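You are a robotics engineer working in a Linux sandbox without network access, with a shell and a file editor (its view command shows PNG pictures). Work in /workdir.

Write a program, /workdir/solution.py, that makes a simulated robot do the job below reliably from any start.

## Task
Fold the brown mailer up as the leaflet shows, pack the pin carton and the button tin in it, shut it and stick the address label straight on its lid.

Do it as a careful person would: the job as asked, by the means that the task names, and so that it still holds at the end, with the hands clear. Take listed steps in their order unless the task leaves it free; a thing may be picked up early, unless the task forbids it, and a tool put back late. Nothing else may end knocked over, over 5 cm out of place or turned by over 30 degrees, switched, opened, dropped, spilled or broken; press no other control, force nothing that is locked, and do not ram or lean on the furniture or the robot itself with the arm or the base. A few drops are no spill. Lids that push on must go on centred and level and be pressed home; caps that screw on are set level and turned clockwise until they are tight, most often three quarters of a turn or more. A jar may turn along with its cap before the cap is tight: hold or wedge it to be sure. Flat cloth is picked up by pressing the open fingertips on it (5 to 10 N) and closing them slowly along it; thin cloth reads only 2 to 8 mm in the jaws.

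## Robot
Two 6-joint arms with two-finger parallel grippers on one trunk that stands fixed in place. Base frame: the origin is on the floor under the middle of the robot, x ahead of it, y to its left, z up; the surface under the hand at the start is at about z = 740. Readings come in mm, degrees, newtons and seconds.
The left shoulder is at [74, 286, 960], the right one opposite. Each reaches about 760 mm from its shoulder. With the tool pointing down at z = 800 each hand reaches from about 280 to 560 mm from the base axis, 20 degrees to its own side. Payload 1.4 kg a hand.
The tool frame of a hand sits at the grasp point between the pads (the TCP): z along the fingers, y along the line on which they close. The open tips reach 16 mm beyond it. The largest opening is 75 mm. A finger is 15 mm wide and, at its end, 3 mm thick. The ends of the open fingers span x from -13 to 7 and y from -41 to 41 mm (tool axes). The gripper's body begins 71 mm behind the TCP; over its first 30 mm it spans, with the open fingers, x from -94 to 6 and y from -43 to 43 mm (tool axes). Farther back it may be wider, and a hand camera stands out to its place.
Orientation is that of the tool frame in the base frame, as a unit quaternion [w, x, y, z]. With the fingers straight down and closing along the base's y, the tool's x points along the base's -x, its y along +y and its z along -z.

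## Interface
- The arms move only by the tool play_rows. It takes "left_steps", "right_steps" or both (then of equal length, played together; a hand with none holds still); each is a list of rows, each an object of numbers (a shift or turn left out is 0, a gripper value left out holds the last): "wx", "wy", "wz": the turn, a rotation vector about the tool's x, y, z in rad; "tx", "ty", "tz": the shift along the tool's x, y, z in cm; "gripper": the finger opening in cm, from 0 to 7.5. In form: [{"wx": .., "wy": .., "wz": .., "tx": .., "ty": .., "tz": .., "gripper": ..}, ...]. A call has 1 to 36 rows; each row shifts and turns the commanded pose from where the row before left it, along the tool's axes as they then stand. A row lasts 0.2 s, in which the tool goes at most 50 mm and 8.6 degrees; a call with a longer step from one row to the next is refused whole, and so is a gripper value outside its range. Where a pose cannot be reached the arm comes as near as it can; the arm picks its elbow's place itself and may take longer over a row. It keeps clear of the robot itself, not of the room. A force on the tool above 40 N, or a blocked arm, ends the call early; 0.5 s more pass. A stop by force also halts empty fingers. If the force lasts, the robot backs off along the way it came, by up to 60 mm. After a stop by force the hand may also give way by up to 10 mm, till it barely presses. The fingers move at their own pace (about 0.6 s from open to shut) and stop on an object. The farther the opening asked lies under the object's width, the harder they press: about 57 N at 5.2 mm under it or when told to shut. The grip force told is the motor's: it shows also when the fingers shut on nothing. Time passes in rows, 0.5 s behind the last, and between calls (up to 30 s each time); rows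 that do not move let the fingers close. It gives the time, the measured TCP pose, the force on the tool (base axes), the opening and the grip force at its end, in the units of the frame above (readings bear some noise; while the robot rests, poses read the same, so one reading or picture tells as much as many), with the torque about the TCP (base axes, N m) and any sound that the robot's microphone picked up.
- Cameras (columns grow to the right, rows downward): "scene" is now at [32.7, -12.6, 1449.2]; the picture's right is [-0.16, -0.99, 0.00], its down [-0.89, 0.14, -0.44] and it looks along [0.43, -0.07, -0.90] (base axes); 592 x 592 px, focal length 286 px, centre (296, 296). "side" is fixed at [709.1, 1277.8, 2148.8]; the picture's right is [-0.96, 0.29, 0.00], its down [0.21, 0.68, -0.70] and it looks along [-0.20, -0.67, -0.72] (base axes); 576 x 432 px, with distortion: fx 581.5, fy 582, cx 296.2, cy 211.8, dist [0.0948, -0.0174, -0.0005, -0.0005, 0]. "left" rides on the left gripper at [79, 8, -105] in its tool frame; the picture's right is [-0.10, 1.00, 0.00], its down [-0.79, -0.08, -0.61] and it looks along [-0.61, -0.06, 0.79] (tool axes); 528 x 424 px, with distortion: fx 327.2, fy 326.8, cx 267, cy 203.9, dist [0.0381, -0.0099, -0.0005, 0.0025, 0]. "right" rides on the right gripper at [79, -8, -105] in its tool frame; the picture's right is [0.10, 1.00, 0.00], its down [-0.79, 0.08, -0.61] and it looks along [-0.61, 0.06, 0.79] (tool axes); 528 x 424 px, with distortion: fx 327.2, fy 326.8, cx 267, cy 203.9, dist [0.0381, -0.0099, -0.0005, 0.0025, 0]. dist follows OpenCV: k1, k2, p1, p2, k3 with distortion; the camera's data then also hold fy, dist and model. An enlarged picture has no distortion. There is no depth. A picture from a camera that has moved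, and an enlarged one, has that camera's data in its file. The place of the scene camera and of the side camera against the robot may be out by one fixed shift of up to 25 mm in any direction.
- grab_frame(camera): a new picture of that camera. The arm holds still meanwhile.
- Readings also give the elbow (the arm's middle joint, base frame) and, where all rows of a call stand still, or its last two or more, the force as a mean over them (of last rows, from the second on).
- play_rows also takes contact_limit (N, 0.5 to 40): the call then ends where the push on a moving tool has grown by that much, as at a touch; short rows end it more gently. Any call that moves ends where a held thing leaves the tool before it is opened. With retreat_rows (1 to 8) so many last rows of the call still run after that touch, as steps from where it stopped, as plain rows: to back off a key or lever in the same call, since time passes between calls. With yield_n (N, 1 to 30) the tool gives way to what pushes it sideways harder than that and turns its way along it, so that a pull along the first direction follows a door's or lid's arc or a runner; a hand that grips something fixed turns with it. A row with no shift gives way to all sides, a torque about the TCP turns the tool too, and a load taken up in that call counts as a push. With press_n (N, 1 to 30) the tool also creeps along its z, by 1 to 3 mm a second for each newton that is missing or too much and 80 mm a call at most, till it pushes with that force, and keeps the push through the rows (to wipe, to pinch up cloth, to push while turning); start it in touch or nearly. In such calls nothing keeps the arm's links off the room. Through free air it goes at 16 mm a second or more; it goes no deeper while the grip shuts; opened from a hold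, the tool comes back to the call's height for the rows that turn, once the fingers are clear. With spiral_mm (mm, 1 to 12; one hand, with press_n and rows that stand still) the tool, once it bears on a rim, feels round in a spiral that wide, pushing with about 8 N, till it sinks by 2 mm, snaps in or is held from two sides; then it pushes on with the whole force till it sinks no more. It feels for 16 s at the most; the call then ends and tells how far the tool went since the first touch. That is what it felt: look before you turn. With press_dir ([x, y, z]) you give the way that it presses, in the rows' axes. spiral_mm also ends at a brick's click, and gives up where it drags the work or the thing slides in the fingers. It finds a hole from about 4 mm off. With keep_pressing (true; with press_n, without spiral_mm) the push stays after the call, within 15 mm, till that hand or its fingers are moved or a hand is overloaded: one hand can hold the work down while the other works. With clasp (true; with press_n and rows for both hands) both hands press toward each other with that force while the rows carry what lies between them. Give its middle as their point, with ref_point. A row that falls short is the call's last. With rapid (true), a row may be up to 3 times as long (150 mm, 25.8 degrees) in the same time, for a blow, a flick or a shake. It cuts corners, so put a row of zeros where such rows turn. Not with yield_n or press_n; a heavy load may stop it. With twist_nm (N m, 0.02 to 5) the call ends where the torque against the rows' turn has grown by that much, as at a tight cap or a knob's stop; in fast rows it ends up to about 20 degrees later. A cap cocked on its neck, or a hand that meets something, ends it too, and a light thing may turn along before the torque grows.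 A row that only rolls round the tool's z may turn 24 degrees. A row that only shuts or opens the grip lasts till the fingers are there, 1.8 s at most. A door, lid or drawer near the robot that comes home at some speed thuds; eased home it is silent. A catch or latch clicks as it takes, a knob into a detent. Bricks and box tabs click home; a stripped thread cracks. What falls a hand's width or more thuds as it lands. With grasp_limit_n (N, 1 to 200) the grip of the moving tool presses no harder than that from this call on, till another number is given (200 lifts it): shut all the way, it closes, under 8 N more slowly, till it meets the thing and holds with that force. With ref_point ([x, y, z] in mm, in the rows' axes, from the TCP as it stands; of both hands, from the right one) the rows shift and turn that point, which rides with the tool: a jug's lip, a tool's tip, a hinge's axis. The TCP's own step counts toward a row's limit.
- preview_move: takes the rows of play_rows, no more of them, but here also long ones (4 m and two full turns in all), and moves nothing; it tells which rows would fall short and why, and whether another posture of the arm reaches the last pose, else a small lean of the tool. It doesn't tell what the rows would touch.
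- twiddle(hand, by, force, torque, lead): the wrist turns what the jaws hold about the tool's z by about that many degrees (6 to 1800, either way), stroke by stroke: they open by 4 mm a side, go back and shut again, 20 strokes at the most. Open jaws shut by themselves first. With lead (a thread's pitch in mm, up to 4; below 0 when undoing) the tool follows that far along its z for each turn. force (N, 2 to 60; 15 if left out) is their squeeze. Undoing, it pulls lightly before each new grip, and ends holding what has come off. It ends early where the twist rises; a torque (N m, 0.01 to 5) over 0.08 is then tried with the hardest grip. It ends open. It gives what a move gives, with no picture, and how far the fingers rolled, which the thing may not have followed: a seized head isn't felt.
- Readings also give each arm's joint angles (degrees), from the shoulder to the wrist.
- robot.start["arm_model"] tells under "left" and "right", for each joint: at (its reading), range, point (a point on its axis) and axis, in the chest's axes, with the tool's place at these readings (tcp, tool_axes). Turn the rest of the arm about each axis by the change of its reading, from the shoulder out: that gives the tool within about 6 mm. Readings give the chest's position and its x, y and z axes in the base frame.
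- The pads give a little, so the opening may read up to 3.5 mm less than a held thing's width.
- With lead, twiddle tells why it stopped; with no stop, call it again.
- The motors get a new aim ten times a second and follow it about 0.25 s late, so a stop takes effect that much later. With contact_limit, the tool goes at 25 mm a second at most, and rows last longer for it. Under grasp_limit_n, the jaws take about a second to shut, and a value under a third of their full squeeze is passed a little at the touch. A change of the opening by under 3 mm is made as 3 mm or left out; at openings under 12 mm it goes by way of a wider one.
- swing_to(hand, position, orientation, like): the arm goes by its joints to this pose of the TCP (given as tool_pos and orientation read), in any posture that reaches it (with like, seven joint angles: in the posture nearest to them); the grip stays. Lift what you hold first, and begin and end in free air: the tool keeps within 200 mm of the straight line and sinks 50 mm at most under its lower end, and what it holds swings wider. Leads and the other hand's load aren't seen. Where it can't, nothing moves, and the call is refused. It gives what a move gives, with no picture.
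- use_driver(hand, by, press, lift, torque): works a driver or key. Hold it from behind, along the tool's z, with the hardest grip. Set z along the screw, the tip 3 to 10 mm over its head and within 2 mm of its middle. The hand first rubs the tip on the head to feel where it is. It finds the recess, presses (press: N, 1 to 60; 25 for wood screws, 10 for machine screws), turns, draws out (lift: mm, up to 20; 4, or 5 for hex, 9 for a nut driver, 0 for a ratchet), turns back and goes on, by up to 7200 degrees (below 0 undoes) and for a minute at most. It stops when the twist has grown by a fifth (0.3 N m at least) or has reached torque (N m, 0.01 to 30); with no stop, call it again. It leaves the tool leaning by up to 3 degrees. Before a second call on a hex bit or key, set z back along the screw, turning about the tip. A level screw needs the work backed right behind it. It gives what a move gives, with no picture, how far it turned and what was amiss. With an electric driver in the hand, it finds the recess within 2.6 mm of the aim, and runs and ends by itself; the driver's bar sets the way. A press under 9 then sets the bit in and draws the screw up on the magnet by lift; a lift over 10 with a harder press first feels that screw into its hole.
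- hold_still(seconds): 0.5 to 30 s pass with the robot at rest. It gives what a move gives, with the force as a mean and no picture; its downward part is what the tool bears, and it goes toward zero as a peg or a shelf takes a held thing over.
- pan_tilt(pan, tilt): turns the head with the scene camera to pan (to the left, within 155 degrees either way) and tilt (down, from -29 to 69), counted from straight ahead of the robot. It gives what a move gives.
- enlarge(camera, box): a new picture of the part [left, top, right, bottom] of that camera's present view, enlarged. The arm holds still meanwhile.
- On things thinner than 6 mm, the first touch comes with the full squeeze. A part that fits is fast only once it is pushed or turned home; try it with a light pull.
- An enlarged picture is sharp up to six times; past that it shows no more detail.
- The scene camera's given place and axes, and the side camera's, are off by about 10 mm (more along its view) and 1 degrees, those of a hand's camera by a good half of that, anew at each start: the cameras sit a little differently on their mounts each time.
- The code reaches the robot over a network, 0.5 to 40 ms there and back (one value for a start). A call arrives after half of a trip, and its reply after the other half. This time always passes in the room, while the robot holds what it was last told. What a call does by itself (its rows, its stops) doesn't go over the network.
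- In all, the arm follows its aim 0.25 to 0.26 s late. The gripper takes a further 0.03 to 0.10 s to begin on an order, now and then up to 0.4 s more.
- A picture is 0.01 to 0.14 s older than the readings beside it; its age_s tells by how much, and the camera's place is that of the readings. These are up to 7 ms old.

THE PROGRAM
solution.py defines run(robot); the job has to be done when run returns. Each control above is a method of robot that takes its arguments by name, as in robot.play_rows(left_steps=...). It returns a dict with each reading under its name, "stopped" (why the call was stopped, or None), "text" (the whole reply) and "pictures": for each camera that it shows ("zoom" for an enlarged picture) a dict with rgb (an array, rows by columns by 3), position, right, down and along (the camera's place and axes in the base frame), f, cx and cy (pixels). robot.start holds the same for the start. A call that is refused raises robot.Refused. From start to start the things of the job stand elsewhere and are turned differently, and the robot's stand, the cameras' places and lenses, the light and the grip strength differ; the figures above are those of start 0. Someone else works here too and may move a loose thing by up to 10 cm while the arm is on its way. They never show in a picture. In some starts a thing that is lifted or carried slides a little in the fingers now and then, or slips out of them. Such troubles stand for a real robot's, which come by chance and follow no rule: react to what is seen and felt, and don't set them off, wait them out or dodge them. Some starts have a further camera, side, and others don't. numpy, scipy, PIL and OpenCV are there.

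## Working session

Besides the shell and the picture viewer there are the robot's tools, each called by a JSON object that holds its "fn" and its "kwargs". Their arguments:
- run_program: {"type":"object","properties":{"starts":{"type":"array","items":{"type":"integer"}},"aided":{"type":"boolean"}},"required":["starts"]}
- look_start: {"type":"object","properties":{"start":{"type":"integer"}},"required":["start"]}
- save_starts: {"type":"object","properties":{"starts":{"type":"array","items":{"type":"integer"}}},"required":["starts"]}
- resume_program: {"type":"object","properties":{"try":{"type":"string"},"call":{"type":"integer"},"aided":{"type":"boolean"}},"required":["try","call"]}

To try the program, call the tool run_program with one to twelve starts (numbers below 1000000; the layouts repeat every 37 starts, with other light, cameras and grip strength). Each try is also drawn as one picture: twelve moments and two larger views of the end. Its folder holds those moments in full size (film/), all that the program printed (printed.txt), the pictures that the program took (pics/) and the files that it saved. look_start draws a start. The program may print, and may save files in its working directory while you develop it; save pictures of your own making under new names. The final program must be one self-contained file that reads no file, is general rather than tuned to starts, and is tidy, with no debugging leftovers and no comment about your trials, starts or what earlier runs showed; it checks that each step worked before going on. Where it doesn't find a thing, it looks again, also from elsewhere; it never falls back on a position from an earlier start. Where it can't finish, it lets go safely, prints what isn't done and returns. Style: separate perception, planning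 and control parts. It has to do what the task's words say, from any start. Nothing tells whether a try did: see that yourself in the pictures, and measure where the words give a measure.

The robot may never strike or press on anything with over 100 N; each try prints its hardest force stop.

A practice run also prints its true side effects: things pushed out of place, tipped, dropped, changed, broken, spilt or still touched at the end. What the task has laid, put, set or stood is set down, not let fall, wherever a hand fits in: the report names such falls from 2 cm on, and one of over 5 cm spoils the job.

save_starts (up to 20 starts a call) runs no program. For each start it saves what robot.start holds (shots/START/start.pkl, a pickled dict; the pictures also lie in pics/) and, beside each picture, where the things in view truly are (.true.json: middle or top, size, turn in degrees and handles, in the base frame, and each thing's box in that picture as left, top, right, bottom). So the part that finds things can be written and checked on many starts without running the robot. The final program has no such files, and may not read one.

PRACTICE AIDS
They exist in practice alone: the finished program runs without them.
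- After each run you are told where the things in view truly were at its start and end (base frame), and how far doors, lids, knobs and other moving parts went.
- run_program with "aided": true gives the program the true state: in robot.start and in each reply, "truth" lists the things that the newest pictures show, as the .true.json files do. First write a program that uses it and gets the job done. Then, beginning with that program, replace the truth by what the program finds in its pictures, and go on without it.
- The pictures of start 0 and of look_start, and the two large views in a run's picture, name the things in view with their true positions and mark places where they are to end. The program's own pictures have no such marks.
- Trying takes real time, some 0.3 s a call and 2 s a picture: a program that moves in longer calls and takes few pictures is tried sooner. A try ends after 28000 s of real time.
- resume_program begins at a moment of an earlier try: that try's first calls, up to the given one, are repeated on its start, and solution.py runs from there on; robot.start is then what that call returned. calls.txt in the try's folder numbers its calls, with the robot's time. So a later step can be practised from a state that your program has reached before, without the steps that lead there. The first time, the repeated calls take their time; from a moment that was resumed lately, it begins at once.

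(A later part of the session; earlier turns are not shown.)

```bash
cd /workdir && sed -n 1,330p src/e_strokes.py
```

```text
# =========================================================================== planning: the strokes

# Where along its crease, and how far out, a flat flap has a free edge.
EDGES = {"front": list(product((-65, -35, 35, 65), [57.6])), "back": [(-102, 55.5), (102, 55.5)]}
# Where along its crease and how far out a raised flap can be pinched, with the hand's heading and pitch.
EAR_GRIPS = [(x, 38, heading, pitch) for x, heading in ((-124, 0), (124, 180)) for pitch in (46, 50, 53)]
GRIPS = {"front": [(x, 32 + pitch / 5, heading, pitch) for x, heading, pitch in product((-52, -30, 0, 30, 52), (0, 180), (0, 22, 35, 45))] + EAR_GRIPS,
         "back": list(product((-112, 112), [122], (0, 180), (10, 28, 45))),
         **dict.fromkeys(("innerL", "innerR"), list(product((-22, 0, 22), [32], (0, 180), (0, 15, 30, 45, 58))))}


def sprung_back(degrees):
    """What a crease keeps of a fold at which it was held for some seconds."""
    return max(0, 0.62 * (degrees - 14))


def lowest_corner(pitch, y=0.0):
    """Point of a fingertip that touches first."""
    return TIP + [np.clip(pitch, -6.5, 6.5), y, 0]


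def over_flap(degrees, radius, x=0.0):
    """Point of a crease's frame that lies on the flap when it is folded that far."""
    return np.array([x, radius * cosd(degrees), radius * sind(degrees)])


def presses(mailer, within, force=18):
    """Ways to hold the mailer down with the fingertips; it turns the less the nearer to its middle they are."""
    spots = mirrored([(50, -15), (50, 15), (128, -25), (128, 0), (128, 25), (180, 0)]) + [(0, y) for y in (-70, 0, 80, 150)]
    blank, strokes = Mailer(mailer.place), []
    for (x, y), heading, pitch in product(spots, range(0, 360, 20), (8, 22, 36)):
        R, tip = attitude(heading, pitch), lowest_corner(pitch)
        if abs(x) < within and blank.distances(np.array([x, y, 0]))[mailer.flat].min() <= 0:
            def at(z, pace, back=0):
                return Step(tool_at(np.array([x, y, z]) - back * R[:, 2], R, tip), 0, pace, shape=mailer)
            above, on = at(25, 25, 50), at(1, 5)
            strokes.append(Stroke([above, at(14, 20), on, on._replace(force=-force * EZ, foot=tip)],
                                  [on, at(12, 8), above], [x, y, 0], (), -np.hypot(x, y) / 3))
    return roomy(strokes, mailer, 6)


def side_grips(mailer, held=None):
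    """Ways to hold the mailer by a finished side wall, in another shape if that is given."""
    strokes, held = [], held or mailer
    for (letter, x), heading, pitch in product((("L", -89.9), ("R", 89.9)), (90, -90), (0, 15, 28, 40)):
        if mailer.side_is_home(letter) and mailer["tuck"] < 25:
            R = attitude(heading, pitch)
            above, on = (tool_at(np.array([x, -10, 34]) - back * R[:, 2], R) for back in (85, 0))
            tipped = held.folded("base") @ on
            foot = apply(inverse(tipped), [93.3 * np.sign(held["heel"]), 0, 0])
            strokes.append(Stroke([Step(above, 36), Step(on, 36, exact=True), Step(on, 0, wait=0.2),
                                   Step(tipped, 0, force=-4 * EZ, foot=foot, shape=held)],
                                  [Step(on, 0), Step(on, 36, wait=0.2), Step(above, 36)], (), side_panels(letter), 10))
    return roomy(strokes, mailer)


def rim_presses(mailer):
    """Ways to hold the mailer down by the top of a side wall, clear of the lid's wings."""
    strokes = []
    for (letter, x), heading, pitch, lean in product((("L", -89), ("R", 89)), (90, -90), (0, 15, 30, 42), (17, 23)):
        R = turn(EY, lean * np.sign(x)) @ attitude(heading, pitch)
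        above, near, on = (Step(tool_at(np.array([x, -18, z]) - back * R[:, 2], R, lowest_corner(pitch)), 0)
                           for z, back in ((70, 60), (66, 0), (60, 0)))
        work = [above, near._replace(exact=True), on._replace(pace=3), on._replace(pace=5, force=-10 * EZ)]
        strokes.append(Stroke(work, [on._replace(pace=5), near, above], [x, -18, 0], side_panels(letter), -lean))
    return roomy(strokes, mailer.but(lid=60), 1)


def with_holds(mailer, strokes, within=150):
    """The strokes, and the ways in which the other hand can hold the mailer without meeting what they fold."""
    def room(step, shape):
        balls, moved = Arm.hand_balls(step.pose[None], step.opening)[0], gap(shape.frames, mailer.frames)[1] > 0.01
        return np.min(shape.distances(balls)[moved] - Arm.RADII[:len(balls)], initial=500)

    shapes = {step.shape for stroke in strokes[:1] for step in stroke.steps if step.shape}
    holds = side_grips(mailer) + presses(mailer, within)
    return strokes, [hold for hold in holds if all(room(hold.work[-1], shape) > 8 for shape in shapes)]


def firm_spots(mailer):
    """The mailer with its low sides pressed flat, and the points at which it can then be pressed on."""
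    low = [name for letter in "LR" if mailer.slope("inner" + letter) < 16 for name in side_panels(letter)[:3]]
    mailer = mailer.but(**dict.fromkeys(low, 0))
    half = [(62, 0), (122, 0), (182, 0), (115, -80), (115, 80), (45, -80), (45, 100), (100, 170), (40, 235)]
    spots = np.c_[mirrored(half), np.ones(2 * len(half))]
    return mailer, spots[mailer.distances(spots)[mailer.flat].min(0) < 2]


def hovering(poses):
    return frame(25 * EZ) @ poses @ frame(-50 * EZ)


def dragging(poses, force=9):
    """The stroke of one of two hands that slide the mailer; all but the last three steps of its leave are the slide."""
    def at(pose, pull=0):
        return Step(pose, 0, 5 + 6 * np.any(pull), force=force * (TABLE_FRICTION * pull - EZ), foot=lowest_corner(90))
    pulls = unit(np.gradient(poses[:, :3] @ np.r_[TIP, 1], axis=0))
    work = [Step(hovering(poses[0]), 0), Step(frame(14 * EZ) @ poses[0], 0, 20), Step(poses[0], 0, 5), at(poses[0])]
    slide = [at(pose, pull) for pose, pull in zip(poses, pulls)] + [at(poses[-1])]
    return Stroke(work, slide + [Step(frame(6 * EZ) @ poses[-1], 0, 8), Step(hovering(poses[-1]), 0, 25)])


def lid_holds(mailer):
    """Ways to hold the shut mailer under two fingertips."""
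    strokes = []
    for heading, pitch in product(range(0, 360, 20), (7, 22, 36)):
        above, near, on = (Step(tool_at(z * EZ, attitude(heading, pitch), lowest_corner(pitch)), 64, pace)
                           for z, pace in ((115, 15), (68, 15), (58, 4)))
        strokes.append(Stroke([above, near, on, on._replace(force=-7 * EZ)], [on, above], (), ["lid"]))
    return strokes


def handles(mailer):
    """Ways in which one hand can take hold of the mailer to move it."""
    if mailer["lid"] > 85:
        return lid_holds(mailer)
    return wall_holds(mailer, mailer.but(front=max(mailer["front"], 86))) if mailer["front"] > 60 else []


def towing(grip, moves):
    """The stroke of a hand that takes hold of the mailer and leads it through some moves."""
    held = grip.work[-1]._replace(pace=10)
    poses = moves @ held.pose
    if held.opening:
        pulls = TABLE_FRICTION * norm(held.force) * unit(np.gradient(poses[:, :3, 3], axis=0))
        tow = [held._replace(pose=pose, force=held.force + pull) for pose, pull in zip(poses, pulls)]
    else:
        tow = [held._replace(pose=frame(1.5 * EZ) @ pose, force=None) for pose in poses]
    return Stroke(grip.work + tow, [step._replace(pose=moves[-1] @ step.pose) for step in grip.leave])


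def lifts(mailer, name, tops=(58, 50, 42, 34)):
    """Ways to raise a low flap: one fingertip stands at its crease, the other takes its edge, and the hand rolls."""
    C, now = mailer.crease(name), max(mailer[name], 0)
    if name == "back":
        tops = [min(68, 74 - now)]  # with a low back wall the lid's weight would tip the mailer
    else:
        tops = [top for top in tops if sprung_back(now + top) > now + 3]
    strokes = []
    for (x, length), heading, pitch, top in product(EDGES[name], (0, 180), (0, 10, 18), tops):
        span, inner = length * cosd(now) + 2, -cosd(heading) / 2
        if name == "back" and x * inner > 0:
            x += np.sign(x) * 0.6 * now  # a finger widens upward, and must not meet the lid

        def at(roll, z, opening, y=-3):
            R = turn(EX, roll) @ attitude(heading, pitch)
            return C @ tool_at(np.array([x, y, z]), R, lowest_corner(pitch, inner * opening))

        def rolled(roll, press, squeeze, wait=0, share=1):
            return Step(at(roll, 1.4, span), span - 12, 6, wait, squeeze, -press * C[:3, :3] @ [0, 0.1, 1],
                        lowest_corner(pitch, inner * span * share), shape=mailer.but(**{name: now + roll + 3}))
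        wide, loose, kept = span + 9, min(75, span + 16), mailer.but(**{name: sprung_back(now + top + 4)})
        work = [Step(at(-2.8, 60, wide, -6), wide), Step(at(-2.8, 6, wide, -6), wide, 20, exact=True),
                Step(at(-2.8, 1, wide, -6), wide, 3), rolled(-2.8, 20, 14, 0, 0.7)._replace(opening=wide),
                rolled(-2.8, 20, 14, 0.6, 0.7), rolled(0, 18, 14), rolled(3, 17, 14), rolled(min(top - 5, 28), 17, 14),
                rolled((top + min(top, 28)) / 2, 17, 8), rolled(top, 16, 8, 7)]
        rest = max(0, kept[name] - now - 3)
        leave = [rolled(rest, 12, 8), rolled(rest, 4, 200, 0.6)._replace(opening=loose, pose=at(rest, 1.4, loose)),
                 Step(at(rest, 25, loose), loose, 8, shape=kept), Step(at(0, 75, loose), loose, 20, shape=kept)]
        if name == "back":  # a pat on the side wall, in case the mailer has tipped onto its lid
            leave += [Step(at(0, z, 0, -40), 0, pace, shape=kept) for z, pace in ((70, 20), (0, 9), (10, 4), (70, 20))]
        strokes.append(Stroke(work, leave, apply(C, [x, -3, 0]), hanging_on(name), top - pitch / 2))
    return roomy(strokes, mailer)


def front_folds(mailer, tops=(59, 52, 45)):
    """Ways to fold the half raised front wall over: upright fingers shut on it, and the hand rolls."""
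    C, strokes = mailer.crease("front"), []
    for x, heading, pitch, top in product((-60, -25, 25, 60), (0, 180), (0, 12, 24), tops):
        def at(roll, z, opening, y=0, **options):
            tip = lowest_corner(pitch, -cosd(heading) * opening / 2)
            return Step(C @ frame(x * EX, turn(EX, roll)) @ tool_at(np.array([0, y, z]), attitude(heading, pitch), tip), opening, **options)

        def rolled(roll, **options):
            press = np.interp(roll, [0, 45, 59], [1, 3, 7])
            return at(roll, 15, 0, force=-press * EZ, shape=mailer.but(front=90 + roll), **options)
        wide, kept = min(75, 58 * cosd(mailer["front"]) + 24), mailer.but(front=sprung_back(90 + top))
        work = [at(0, 75, wide, -10), at(0, 15, wide, -10, exact=True), at(0, 15, 0, pace=3, wait=0.4, shape=mailer.but(front=90)),
                rolled(top / 2), rolled(top, wait=9)]
        leave = [rolled(top / 2), rolled(0), at(0, 15, 34, -8, shape=kept, wait=0.4), at(0, 75, 34, -8, shape=kept)]
        strokes.append(Stroke(work, leave, apply(C, [x, -3, 0]), hanging_on("front"), 2 * top - pitch / 4))
    return roomy(strokes, mailer)


def pats(mailer):
    """Ways to set the base of a mailer that has tipped onto its lid down again."""
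    level, strokes = mailer.but(rear=0), []
    for x, heading, pitch in product((-175, 175), range(0, 360, 30), (8, 25)):
        high, low = (Step(tool_at(np.array([x, 12, z]), attitude(heading, pitch), lowest_corner(pitch)), 0, 8, shape=level) for z in (75, 0))
        strokes.append(Stroke([high, low._replace(wait=1.5)], [high], [x, 12, 0]))
    return roomy(strokes, mailer, 6)


def gripped(mailer, name):
    """The mailer once a flap is between shut fingers, which cannot lie as low as the flap can."""
    return mailer.but(**{name: mailer[name] + max(0, 33 - mailer.slope(name))})


def pinches(mailer, name, course, way_back, wait=0, press=0):
    """Ways to take a flap by its faces and to lead the mailer through the shapes of a course and of the way back."""
    first = gripped(mailer, name)
    under = 57 * sind(first[name] - mailer[name]) + np.interp(first.slope(name), [33, 70], [7, 12]) + 2 * abs(mailer["heel"])
    nearest = ((under + 3) * cosd(first.slope(name)) + 1 - first.crease(name)[2, 3]) / sind(first.slope(name))
    reach = 120 if any(abs(mailer[each]) > 15 for each in hanging_on(name)[1:] if "ear" in each) else 140
    strokes = []
    for x, radius, heading, pitch in (grip for grip in GRIPS[name] if abs(grip[0]) < reach):
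        radius = max(radius, nearest + 7 * sind(pitch))

        def at(shape, opening, back=0, **options):
            angle = shape[name]
            R = turn(EX, angle - 90) @ attitude(heading, pitch)
            spot = over_flap(angle, radius, x) + over_flap(angle + 90, max(0, opening / 2 - under)) - back * R[:, 2]
            return Step(shape.crease(name) @ tool_at(spot, R), opening, shape=shape, **options)
        work = [at(first, under + 16, 70)._replace(shape=mailer), at(first, under + 16, exact=True), at(first, 0, wait=0.2)]
        work += [at(shape, 0, force=-press * EZ if press else None) for shape in course]
        work[-1] = work[-1]._replace(wait=wait)
        if course[-1]["heel"]:
            work[-1] = work[-1]._replace(foot=apply(inverse(work[-1].pose), [93.3 * np.sign(course[-1]["heel"]), -54, 0]))
        leave = [at(shape, 0) for shape in way_back]
        leave += [leave[-1]._replace(opening=26, wait=0.2), leave[-1]._replace(opening=30, pose=leave[-1].pose @ frame(-70 * EZ))]
        strokes.append(Stroke(work, leave, (), hanging_on(name) if abs(x) > 90 else [name]))
    return roomy(strokes, mailer)


def wall_pushes(mailer, name, top):
    """Ways to push a lifted wall over with the shut fingertips.

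    The back wall is at first pushed by a wing, whose crease would break if it bore more than that first light push.
    To stay upright a wall has to be pressed well past the angle at which its ears meet the side walls.
    """
    now, kept = mailer[name], min(max(sprung_back(top), mailer[name] + 6), 88)
    rising = np.r_[np.arange(now, min(top, 136), 14), [angle for angle in (137, 144) if angle < top], top]
    angles = np.r_[rising, np.arange(min(top - 12, 137), kept, -14), kept]
    shapes, C, last = [mailer.but(**{name: angle}) for angle in angles], mailer.crease(name), len(rising) - 1
    normals = np.array([C[:3, :3] @ over_flap(angle + 90, 1) for angle in angles])
    forces = np.outer(np.interp(angles, [134, 144, 152], [0, 11, 21]), -EZ)
    over, strokes = np.interp(angles, [92, 134], [0, 1]), []
    ends = (-40, 40) if name == "back" else (-68, -24, 24, 68)
    for end, heading, lean, twist in product(ends, range(0, 360, 15), (45, 58, 72), range(0, 360, 30)):
        way = np.array([(105, 124), (90, 90), (90, 90), (40, 47)]) * [np.sign(end), 1] if name == "back" else [(end, 47)] * 4
        xs, outs = (np.interp(angles, [34, 62, 92, 134], column) for column in np.transpose(way))
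        spots = [apply(C, over_flap(*row)) for row in zip(angles, outs, xs)]
        R = attitude(heading, lean + over * (14 - lean)) @ turn(EZ, twist)
        if normals[0] @ R[0, :, 2] < -0.52:
            continue
        depths, tips = np.transpose([sunk(tool_at(spot, each), shape, hanging_on(name)) for spot, each, shape in zip(spots, R, shapes)])

        def at(i, off=0, back=0, **options):
            spot = spots[i] - (depths[i] + off) * normals[i] - back * R[i, :, 2]
            force = forces[i] + (angles[i] > now and not off) * normals[i] * 90 / norm(spots[i][1:] - C[1:3, 3])
            return Step(tool_at(spot, R[i]), 0, 10, force=force, shape=shapes[i], **options)
        if max(depths) < 17 and (name == "front" or (depths - tips)[(angles > 60) & (angles < 130)].max() < 2):
            work = [at(0, 8, 55), at(0, 8, exact=True)] + [at(i) for i in range(last)] + [at(last, wait=7)]
            leave = [at(i) for i in range(last + 1, len(angles) - 1)] + [at(-1, 8), at(-1, 14, 55)]
            strokes.append(Stroke(work, leave, apply(C, [end, 0, 0]), hanging_on(name), -max(depths)))
    return with_holds(mailer, roomy(strokes, mailer, 6), 200 if name == "back" else 150)


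def sunk(pose, mailer, names):
    """How far the shut fingers at a pose, and how far just their tips, have to be drawn back to lie outside some panels."""
    balls, radii, panels = Arm.hand_balls(pose[None], 0)[0, Arm.FINGERS], Arm.RADII[Arm.FINGERS], among(names)
    sides, faces = mailer.planes[:-1, panels], mailer.planes[-1, panels]
    under = (sides[..., :3] @ balls.T + sides[..., 3:]).max(0) < radii
    depths = np.max(faces[:, :3] @ balls.T + faces[:, 3:] + radii + CARD / 2, 0, where=under, initial=0)
    return depths.max(), depths[Arm.TIPS].max()


def wall_holds(mailer, held):
    """Ways to hold the mailer in a shape by a finished side wall, or else by its front wall."""
    kept = mailer.but(front=max(mailer["front"], 86))
    return side_grips(mailer, held) + pinches(mailer, "front", mailer.towards(held, 2), [kept], press=5)


def back_settings(mailer):
    """Ways to stand the back wall so that its ears lie low and its wings still let the inner walls pass."""
    upright = mailer.but(back=88 - mailer["lid"] / 2)
    return with_holds(mailer, pinches(mailer, "back", [upright], [upright], 2), 200)


def side_lifts(mailer, letter):
    """Ways to draw an outer wall up by its inner wall, which the other hand tips off the table."""
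    outer, inner, far = "outer" + letter, "inner" + letter, "outer" + "LR".replace(letter, "")
    held = mailer.but(front=91, heel=8 if letter == "L" else -8, **{far: max(mailer[far], 8)})
    up, kept = (held.but(**{outer: angle, "top" + letter: min(held["top" + letter], 4), inner: 4}) for angle in (90, sprung_back(90)))
    strokes = pinches(held, inner, gripped(held, inner).towards(up, 8), up.towards(kept, 3), 3)
    return strokes, wall_holds(mailer, held)


def pushes(mailer, name, top, spot, wait, arch=0, firm=0):
    """Ways to push a flap over with the shut fingertips at a spot (along its crease, out).

    Midway they rise by arch, and push by firm (N) harder than the crease's spring asks.
    """
    folded, kept = mailer.but(**{name: top}), mailer.but(**{name: sprung_back(top) - top / 14})
    shapes, last = [mailer] + mailer.towards(folded, 8) + folded.towards(kept, 3), 8
    creases, angles = np.array([shape.crease(name) for shape in shapes]), np.array([shape[name] for shape in shapes])
    normals = np.array([C[:3, :3] @ over_flap(angle + 90, 1) for C, angle in zip(creases, angles)])
    rests = [max(angles[0], sprung_back(angle)) for angle in np.maximum.accumulate(angles)]
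    forces = normals * CREASE_SPRING * crease_length(name) * np.maximum(angles - rests, 0)[:, None] / spot[1]
    forces[:last] += normals[:last] * firm * np.interp(angles[:last], [0, 50, top], [0.6, 1, 0])[:, None]
    points = np.array([apply(C, over_flap(angle, spot[1], spot[0])) for C, angle in zip(creases, angles)])
    points[:last, 2] += arch * np.interp(angles[:last], [0, 30, 60, 130], [0, 0.7, 1, 0])
    shares, strokes = (angles - angles[0]) / (top - angles[0]), []
    for heading, lean, swing, twist in product(range(0, 360, 18), (25, 40, 55), (0, 30, 55), range(0, 360, 40)):
        R = turn(creases[0, :3, 0], swing * shares) @ attitude(heading, lean) @ turn(EZ, twist)
        facing = np.einsum("nij,ni->nj", R, normals)

        def at(i, off=0, rise=0, **options):
            force, off = forces[i] * (not off), off + CARD / 2 + np.abs(facing[i]) @ [6.5, 3, 0]
            pose = tool_at(points[i] - off * normals[i] + rise * (EZ - R[i, :, 2]) / 2, R[i])
            return Step(pose, 0, force=force, shape=shapes[i], **options)
        if facing[0, 2] > -0.4 and facing[last, 2] > 0:
            work = [at(0, 20, 70), at(0, 20, exact=True)] + [at(i) for i in range(last)] + [at(last, wait=wait)]
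            leave = [at(i) for i in range(last + 1, len(shapes) - 1)] + [at(-1, 7), at(-1, 9, 70)]
            strokes.append(Stroke(work, leave, (), hanging_on(name), top / 2 - swing / 10))
    return roomy(strokes, mailer, 6)


def ear_pushes(mailer, name):
    """Ways to turn an ear in, wholly or by half. Pushed high up, it would bend its wall in and jam on the card below."""
    def low(step):
        balls, radii = Arm.hand_balls(step.pose[None], 0)[0, Arm.FINGERS], Arm.RADII[Arm.FINGERS]
        return (step.shape.distances(balls)[among([name])][0] > radii)[balls[:, 2] > 34].all()
    spot = (-12 * np.sign(mailer.crease(name)[2, 0]), 37)
    strokes = [stroke for top in (145, 90) if top > mailer[name] + 60 for stroke in pushes(mailer, name, top, spot, top / 24, 7)]
    return with_holds(mailer, [stroke for stroke in strokes
                               if all(low(step) for step in stroke.work if 5 < step.shape[name] < 50)])
```

```bash
cd /workdir && sed -n 330,600p src/e_strokes.py; tail -25 src/h_job.py
```

```text
def roll_overs(mailer, letter):
    """Ways to roll a raised side over the ears and to press it home, while the other hand keeps the front upright.

    The leading fingertip rides on the inner wall; the trailing one comes to lie outside the outer wall.
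    """
    holds, mailer = wall_holds(mailer, mailer.but(front=91)), mailer.but(front=91)
    side, (outer, top, inner) = 1 if letter == "R" else -1, side_panels(letter)[:3]
    now, curl = mailer[outer], mailer[top] + mailer[inner]

    def riding(upright, curled, roll, off=CARD / 2, out=190):
        more = max(0, curled - curl)
        bend = min(90, mailer[top] + 0.7 * more)
        shape = mailer.but(**{outer: upright, top: bend, inner: curl + more - bend})
        x, _, z = apply(shape.folded(inner), [side * out, 0, -off]) * [side, 1, 1]
        opening = (4 - (x - 93.3) * sind(upright) + z * cosd(upright)) / sind(upright + roll)
        return x, z, roll, np.clip(opening, 45, 70), shape

    def scooping(upright, radius, roll, off):
        _, x, z = over_flap(upright, radius) + over_flap(upright - 90, off) + over_flap(180 - roll, 75)
        return 93.3 + x, z, roll, 75, mailer.but(**{outer: upright})

    if curl < 78:
        way = [riding(now, 0, 40, 40, 225), riding(now, 0, 40, 18), riding(now + 8, curl + 22, 40),
               riding(75, curl + 22, 40), riding(90, curl + 28, 38), riding(90, max(80, curl + 28), 33)]
    else:
        roll = np.clip(90 - now, 30, 55)
        way = [scooping(now, 115, roll, 8), scooping(now, 36, roll, 7), scooping(72, 46, 38, 1), scooping(90, 44, 38, 2)]
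    way.append(riding(90, max(130, curl + 10), 20, out=196))
    crest, slope, foot = ((x, z, roll, opening, mailer.but(**{outer: 90, top: 90, inner: angle}))
                          for x, z, roll, opening, angle in ((78.5, 50.5, 45, 26, 45), (62, 26, 0, 35, 52), (63, 8, 0, 33, 66)))
    home, strokes = mailer.but(**{outer: 90, top: 90, inner: 90}), []
    for pitch in (26, 34, 42):
        def at(x, z, roll, opening, shape=home, press=0, **options):
            R = attitude(90, pitch, side * roll)
            tip = lowest_corner(pitch, side * opening / 2)
            return Step(tool_at(np.array([side * x, -4, z]), R, tip), opening, force=-press * EZ, foot=tip, shape=shape,
                        **options)
        work = [at(*way[0]), at(*way[1], exact=True)] + [at(*row, pace=8) for row in way[2:] + [crest]]
        work += [at(*crest, press=14, pace=8, wait=4), at(*crest, pace=8)]  # a stiff top would hold the tabs above their slots
        work += [at(*slope, pace=8), at(*foot, pace=8, wait=1), at(86.9, 12, 0, 6, pace=5, wait=0.2)]
        for snug in (8, 8.5, 7.5):  # sliding down the double wall draws the tabs into their slots
            work += [at(81.9, 12, 0, 16, wait=0.2), at(81.9, 16, 0, 16), at(89.9 - snug / 2, 16, 0, snug, wait=0.2),
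                     at(89.9 - snug / 2, 14, 0, snug, press=27, pace=8), at(89.9 - snug / 2, 6, 0, snug)]
        leave = [at(79.9, 10, 0, 20, wait=0.2), at(58, 16, 0, 60), at(52, 85, 0, 75)]
        strokes.append(Stroke(work, leave, [side * 85, 0, 0], side_panels(letter)))
    return roomy(strokes, mailer), holds


def astride_lid(shape, panel, side, pitch, spot, opening, back=0, **options):
    """A step in which the fingers lie astride a panel of the lid; spot is between their tips, against a wing's crease."""
    R = turn(EX, -90) @ attitude(90 + 90 * side, pitch)
    point = (np.array(spot) + 82.3 * EX) * [side, 1, 1] - back * R[:, 2]
    return Step(shape.folded(panel) @ tool_at(point, R, TIP - 5 * EX), opening, shape=shape, **options)


def wing_folds(mailer, letter):
    """Ways to lay a wing flat on the lid: one fingertip leads it round, the other stays behind the lid, and they shut.

    A crease that is still stiff is first broken in by turning the wing between the fingers.
    """
    name, side = "wing" + letter, 1 if letter == "R" else -1
    soft, broken, over, flat, kept = (mailer.but(**{name: angle}) for angle in (max(mailer[name], 16), 44, 120, 171, 103))
    strokes = []
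    for pitch, y in ((34, 178), (42, 172), (50, 165), (58, 158), (64, 144), (70, 146)):
        def pinching(shape, opening, back=0, **options):
            return astride_lid(shape, name, side, pitch, (26, 168, 0), opening, back, **options)

        def at(shape, off=0, back=0, **options):
            angle, early = shape[name], np.interp(shape[name], [60, 130], [1, 0])
            _, x, z = over_flap(angle, 24 + 11 * early) + over_flap(angle - 90, off + CARD / 2) - max(0, 4 * cosd(angle)) * EZ
            behind = max(np.interp(angle, [100, 125], [13, CARD / 2]) + off / 3, 14 - z)
            spot = x, y + (167 - y) * early, (z - behind) / 2
            return astride_lid(shape, "lid", side, pitch, spot, z + behind, back, **options)
        work = [at(soft, 18, 60), at(soft, 18, exact=True), at(soft, pace=5)]
        if mailer[name] < soft[name]:
            work[:0] = [pinching(mailer, 30, 70), pinching(mailer, 30, exact=True), pinching(mailer, 0, wait=0.4),
                        pinching(broken, 0, wait=1), pinching(soft, 0), pinching(soft, 24, wait=0.4), pinching(soft, 24, 60)]
        work += [at(shape, pace=5, force=shape.folded(name)[:3, 2] * np.interp(shape[name], [50, 120, 140], [3, 1.8, 0]))
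                 for shape in soft.towards(over, 6) + over.towards(flat, 2)]
        work.append(at(flat, wait=6)._replace(opening=0))
        leave = [at(shape, pace=8) for shape in flat.towards(kept, 4)] + [at(kept, 8), at(kept, 12, 60)]
        strokes.append(Stroke(work, leave, (), [name, "lid", "tuck"] if mailer["tuck"] < 15 else [name, "lid"]))
    return roomy(strokes, mailer)


def lid_grips(mailer):
    """Ways to hold the upright lid, and by it the mailer, at a side whose wing is not yet folded."""
    strokes = []
    for (name, side), pitch, y in product((("wingL", -1), ("wingR", 1)), (50, 58, 66), (150, 165)):
        def at(opening, back=0, **options):
            ahead = 49 * sind(max(0, mailer[name])) if opening else 0
            return astride_lid(mailer, "lid", side, pitch, (-20, y, ahead / 2), opening + ahead, back, **options)
        if mailer[name] < 45:
            work, leave = [at(36, 95), at(36, exact=True), at(0, wait=0.4)], [at(30, wait=0.4), at(30, 95)]
            strokes.append(Stroke(work, leave, (), [name, "lid"]))
    return roomy(strokes, mailer)


def tuck_folds(mailer, top):
    """Ways to push the tuck flap over while the other hand keeps the lid upright, or at least the mailer in place."""
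    firm = 5.5 if mailer["tuck"] < 15 else 2.5
    strokes = [stroke for x in (-45, 45) for stroke in pushes(mailer, "tuck", top, (x, 37), 7, firm=firm)]
    return strokes, lid_grips(mailer) or wall_holds(mailer, mailer)


def tuck_ins(mailer):
    """Ways to lower the lid astride its front crease; the leading fingertip guides the tuck flap behind the front wall.

    The trailing fingertip first loads the lid's spring, so that the lid does not give way when the flap is bent.
    """
    lid, tuck, strokes = mailer["lid"], mailer["tuck"], []
    for heading, pitch, slant in product((0, 180), (10, 25, 40, 50), (8, 18)):
        def step(shape, spot, finger, opening, roll=0, pace=5, **options):
            tip = lowest_corner(pitch, -finger * cosd(heading) * opening / 2)
            R = turn(EX, roll) @ attitude(heading, pitch)
            return Step(tool_at(spot + 10 * cosd(heading) * EX, R, tip), opening, pace, foot=tip, shape=shape, **options)

        def lowering(lid, tuck=tuck, out=199, off=0, up=0, roll=0, push=0, **options):
            shape = mailer.but(lid=lid, tuck=tuck)
            spot = apply(shape.folded("lid"), [0, out, -CARD / 2 - off]) + up * EZ
            return step(shape, spot, -1, 75, roll, 7, force=push * shape.folded("lid")[:3, 2], **options)

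        def guiding(lid, tuck, radius, **options):
            shape, roll = mailer.but(lid=lid, tuck=tuck), np.interp(tuck, [60, 100], [0, slant])
            spot = apply(shape.folded("tuck"), [0, 216.6 + radius, -CARD / 2])
            force = shape.folded("tuck")[:3, 2] * (tuck - mailer["tuck"]) / 18 + shape.folded("lid")[:3, 2] * 2
            opening = min(75, (radius * sind(tuck) + CARD) / cosd(lid - roll))
            return step(shape, spot, 1, opening, roll, 4, force=force, **options)._replace(foot=TIP)
        work = [lowering(lid, off=8, up=60), lowering(lid, off=8, exact=True)]
        work += [lowering(angle, push=1.3) for angle in np.linspace(lid, 52, 4)]
        work += [guiding(54, angle, 38) for angle in np.linspace(tuck, 104, 4)]
        work += [guiding(55, 112, 35, wait=0.6), guiding(63, 112, 30), guiding(71, 110, 23, wait=0.6)]
        work += [lowering(71, 104, 186, roll=slant / 2, push=1.5, wait=0.4), lowering(91, 88, 194, push=3),
                 lowering(91, 88, 194, push=8, wait=4)]
        leave = [lowering(91, 88, 194), lowering(91, 88, 194, up=70)]
        strokes.append(Stroke(work, leave, [0, -30, 0], ["lid", "tuck"], slant / 2))
    return roomy(strokes, mailer), rim_presses(mailer)


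def lid_presses(mailer):
    """Ways to press the lid home."""
    shut, strokes = mailer.but(lid=91, tuck=89), []
    for heading, pitch in product(range(0, 360, 30), (10, 25)):
        def at(shape, up=0, **options):
            spot = apply(shape.folded("lid"), [0, 200, -CARD / 2]) + up * EZ
            return Step(tool_at(spot, attitude(heading, pitch), lowest_corner(pitch)), 0, 6, shape=shape, **options)
        work = [at(mailer, 60), at(mailer, 10)] + [at(shape) for shape in mailer.towards(shut, 3)]
        strokes.append(Stroke(work + [at(shut, force=-14 * EZ, wait=8)], [at(shut), at(shut, 70)], [0, -34, 0], ["lid"]))
    return roomy(strokes, mailer)


ITEM_PITCHES = (27, 31, 35)  # slants at which the hand fits between the mailer's front and its lid


def item_grip(pitch, heading=0):
    """Tool frame, against an item's middle, in which the fingers lie against its long sides."""
    return tool_at(np.array([-5 * cosd(heading), 0, -4.5]), attitude(heading, pitch), lowest_corner(pitch))


def item_load(name, grip):
    """The lower corners of a held item, against the tool."""
    return apply(inverse(grip), rectangle(*ITEMS[name]) - ITEM_HEIGHT / 2 * EZ)


def item_picks(mailer, item, pitch, squeeze):
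    """Ways to pick an item up by its long sides."""
    strokes, T = [], inverse(mailer.base) @ item.T
    for heading in (0, 180):
        def at(up, opening, **options):
            return Step(frame(up * EZ) @ T @ item_grip(pitch, heading), opening, squeeze=squeeze, **options)
        work = [at(60, 75), at(24, 75, exact=True), at(0, 75, pace=6, wait=0.2), at(0, 0, wait=1.6)]
        strokes.append(Stroke(work, [at(22, 0, pace=6)]))
    return strokes


def item_drops(mailer, name, grip, squeeze, x, floor=0):
    """Ways to set a held item down lengthwise in the mailer, on a floor of that height."""
    strokes, width = [], ITEMS[name][1]
    for yaw in (90, -90):
        def at(up, opening=0, aside=0, **options):
            spot = [x - aside * np.sign(x), 2.5 - max(0, up - 70) / 2, CARD / 2 + ITEM_HEIGHT / 2 + floor + up]
            return Step(frame(spot, turn(EZ, yaw)) @ grip, opening or width, squeeze=squeeze, **options)
        work = [at(95), at(66, exact=True), at(10, pace=8), at(-1, pace=3)]
        strokes.append(Stroke(work, [at(0, width + 7, 1, wait=0.6), at(24, width + 7, 1, pace=6), at(95, width + 7, 8)], [x, 0, 0],
                              side_panels("R" if x > 0 else "L")))
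    return roomy(strokes, mailer)


def item_slides(mailer, item, shift):
    """Ways to slide an item over the table under two fingertips."""
    strokes, T = [], inverse(mailer.base)
    for heading, pitch in product(range(0, 360, 30), (7, 25, 42)):
        def at(share, up, press=0, pull=0, pace=8):
            tip, force = lowest_corner(pitch), press * (pull * unit(shift) - EZ)
            pose = tool_at(item.T[:3, 3] + share * shift + (ITEM_HEIGHT / 2 + up) * EZ, attitude(heading, pitch), tip)
            return Step(T @ pose, 24, pace, force=T[:3, :3] @ force, foot=tip)
        work = [at(0, 50), at(0, 8)._replace(exact=True), at(0, 0, 4, pace=3), at(0, 0, 4, 0.5), at(1, 0, 4, 0.5), at(1, 0, 4)]
        strokes.append(Stroke(work, [at(1, 0), at(1, 50)]))
    return strokes


LABEL_FREE = 73  # how far the label stands out of the fingers
LABEL_GRIPS = list(product((0, -15, 15, -30, 30, -45, 45), (1, -1)))  # degrees off the label's length, and which finger is on top


def label_grip(along, up, dip, swing, flip):
    """Tool frame, against the flat label, that holds its near end dipping towards the far end."""
    return tool_at(np.array([18 * sind(swing), along, up]), turn(EX, -dip) @ turn(EZ, swing) @ np.c_[flip * EX, -flip * EZ, EY])


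def peeled(length, dip, *grip):
    """Tool frame at which so much of the label is off what it sticks to."""
    return label_grip(LABEL[1] / 2 - LABEL_FREE + length * (1 - cosd(dip)), length * sind(dip), dip, *grip)


def label_picks(mailer, label, grip):
    """Ways to lift the end of the label that stands out of its feeder, to shut on it, and to peel it off."""
    strokes, T = [], inverse(mailer.base) @ label
    for dip in (20, 32, 44, 54, 62):
        def at(length, opening, back=0, **options):
            return Step(T @ peeled(length, dip, *grip) @ frame(-back * EZ), opening, **options)
        work = [at(0, 30, 45), at(0, 30, 18, exact=True), at(0, 30, pace=5, exact=True),
                at(11, 26, pace=3), at(17, 12, pace=2, wait=0.4), at(17, 0, wait=1.2)]
        strokes.append(Stroke(work, [at(length, 0, pace=4) for length in (80, 110)], merit=-abs(dip - 35) / 2))
    return strokes


def label_seat(mailer):
    """Frame of the label on the lid, as on the leaflet."""
    return mailer.folded("lid") @ frame([20, 165.5, -CARD / 2], turn(EX, 180))


def label_lays(mailer, grip, merit):
    """Ways to roll the label onto the lid from its far end on."""
    strokes = []
    for dip in (24, 32, 40, 48, 56):
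        def at(pose, opening=0, shift=(0, 0, 0), **options):
            return Step(label_seat(mailer) @ frame(shift) @ pose @ frame(-grip[1] * opening / 2 * EY), opening, **options)
        first = label_grip(LABEL[1] / 2 - LABEL_FREE * cosd(dip + 6), LABEL_FREE * sind(dip + 6), dip, *grip)
        work = [at(first, shift=40 * EZ), at(first, shift=7 * EZ, exact=True), at(first, pace=2)]
        work += [at(peeled(length, dip, *grip), pace=4) for length in (60, 35, 14)]
        leave = [at(peeled(14, dip, *grip), 14, (0, -back, up), pace=pace, wait=wait)
                 for back, up, pace, wait in ((0, 0, 2, 0.8), (24, 0, 2, 0), (50, 30, 8, 0))]
        strokes.append(Stroke(work, leave, (), ["lid"], merit - dip / 2 - abs(grip[0]) / 2))
    return strokes


def squaring(mailer, label):
    """The move that brings the far edge of a label that is held over the lid level, and square above its place."""
    seat, end = mailer.base @ label_seat(mailer), LABEL[1] / 2 * EY
    shift = (apply(seat, end) - apply(label, end)) * [1, 1, 0]
    return twist_about(apply(label, end), np.r_[np.cross(label[:3, 0], seat[:3, 0]), shift])


def label_dabs(mailer, spots):
    """Ways to press the label on at some spots, one after the other."""
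    strokes = []
    for heading, pitch in product(range(0, 360, 20), (15, 30, 45)):
        def at(spot, up, **options):
            pose = tool_at(apply(label_seat(mailer), [*spot, up]), attitude(heading, pitch), lowest_corner(pitch))
            return Step(pose, 0, 6, **options)
        work = [at(spots[0], 50)]
        for spot in spots:
            work += [at(spot, 8), at(spot, 0), at(spot, 0, force=-7 * EZ, wait=0.2), at(spot, 0), at(spot, 8)]
        strokes.append(Stroke(work[:-2], work[-2:] + [at(spots[-1], 50)], (), ["lid"]))
    return strokes
            "shutting the lid": self.shut_lid,
            "sticking the label on": self.stick_label,
            "seeing that the lid stays shut": self.shut_lid,
        }


def run(robot):
    job, troubles = Job(robot), (Trouble, robot.Refused)
    left = job.steps()
    try:
        for name, step in list(left.items()):
            try:
                step()
            except troubles:
                job.hands.let_go()
                if job.lookout.seen:
                    job.lookout.look()
                step()
            del left[name]
    except troubles as trouble:
        print(f"Stopped: {trouble}. Not done: {', '.join(left)}.")
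    try:
        job.stand_clear()
    except troubles as trouble:
        print(f"The hands are not parked: {trouble}.")
```

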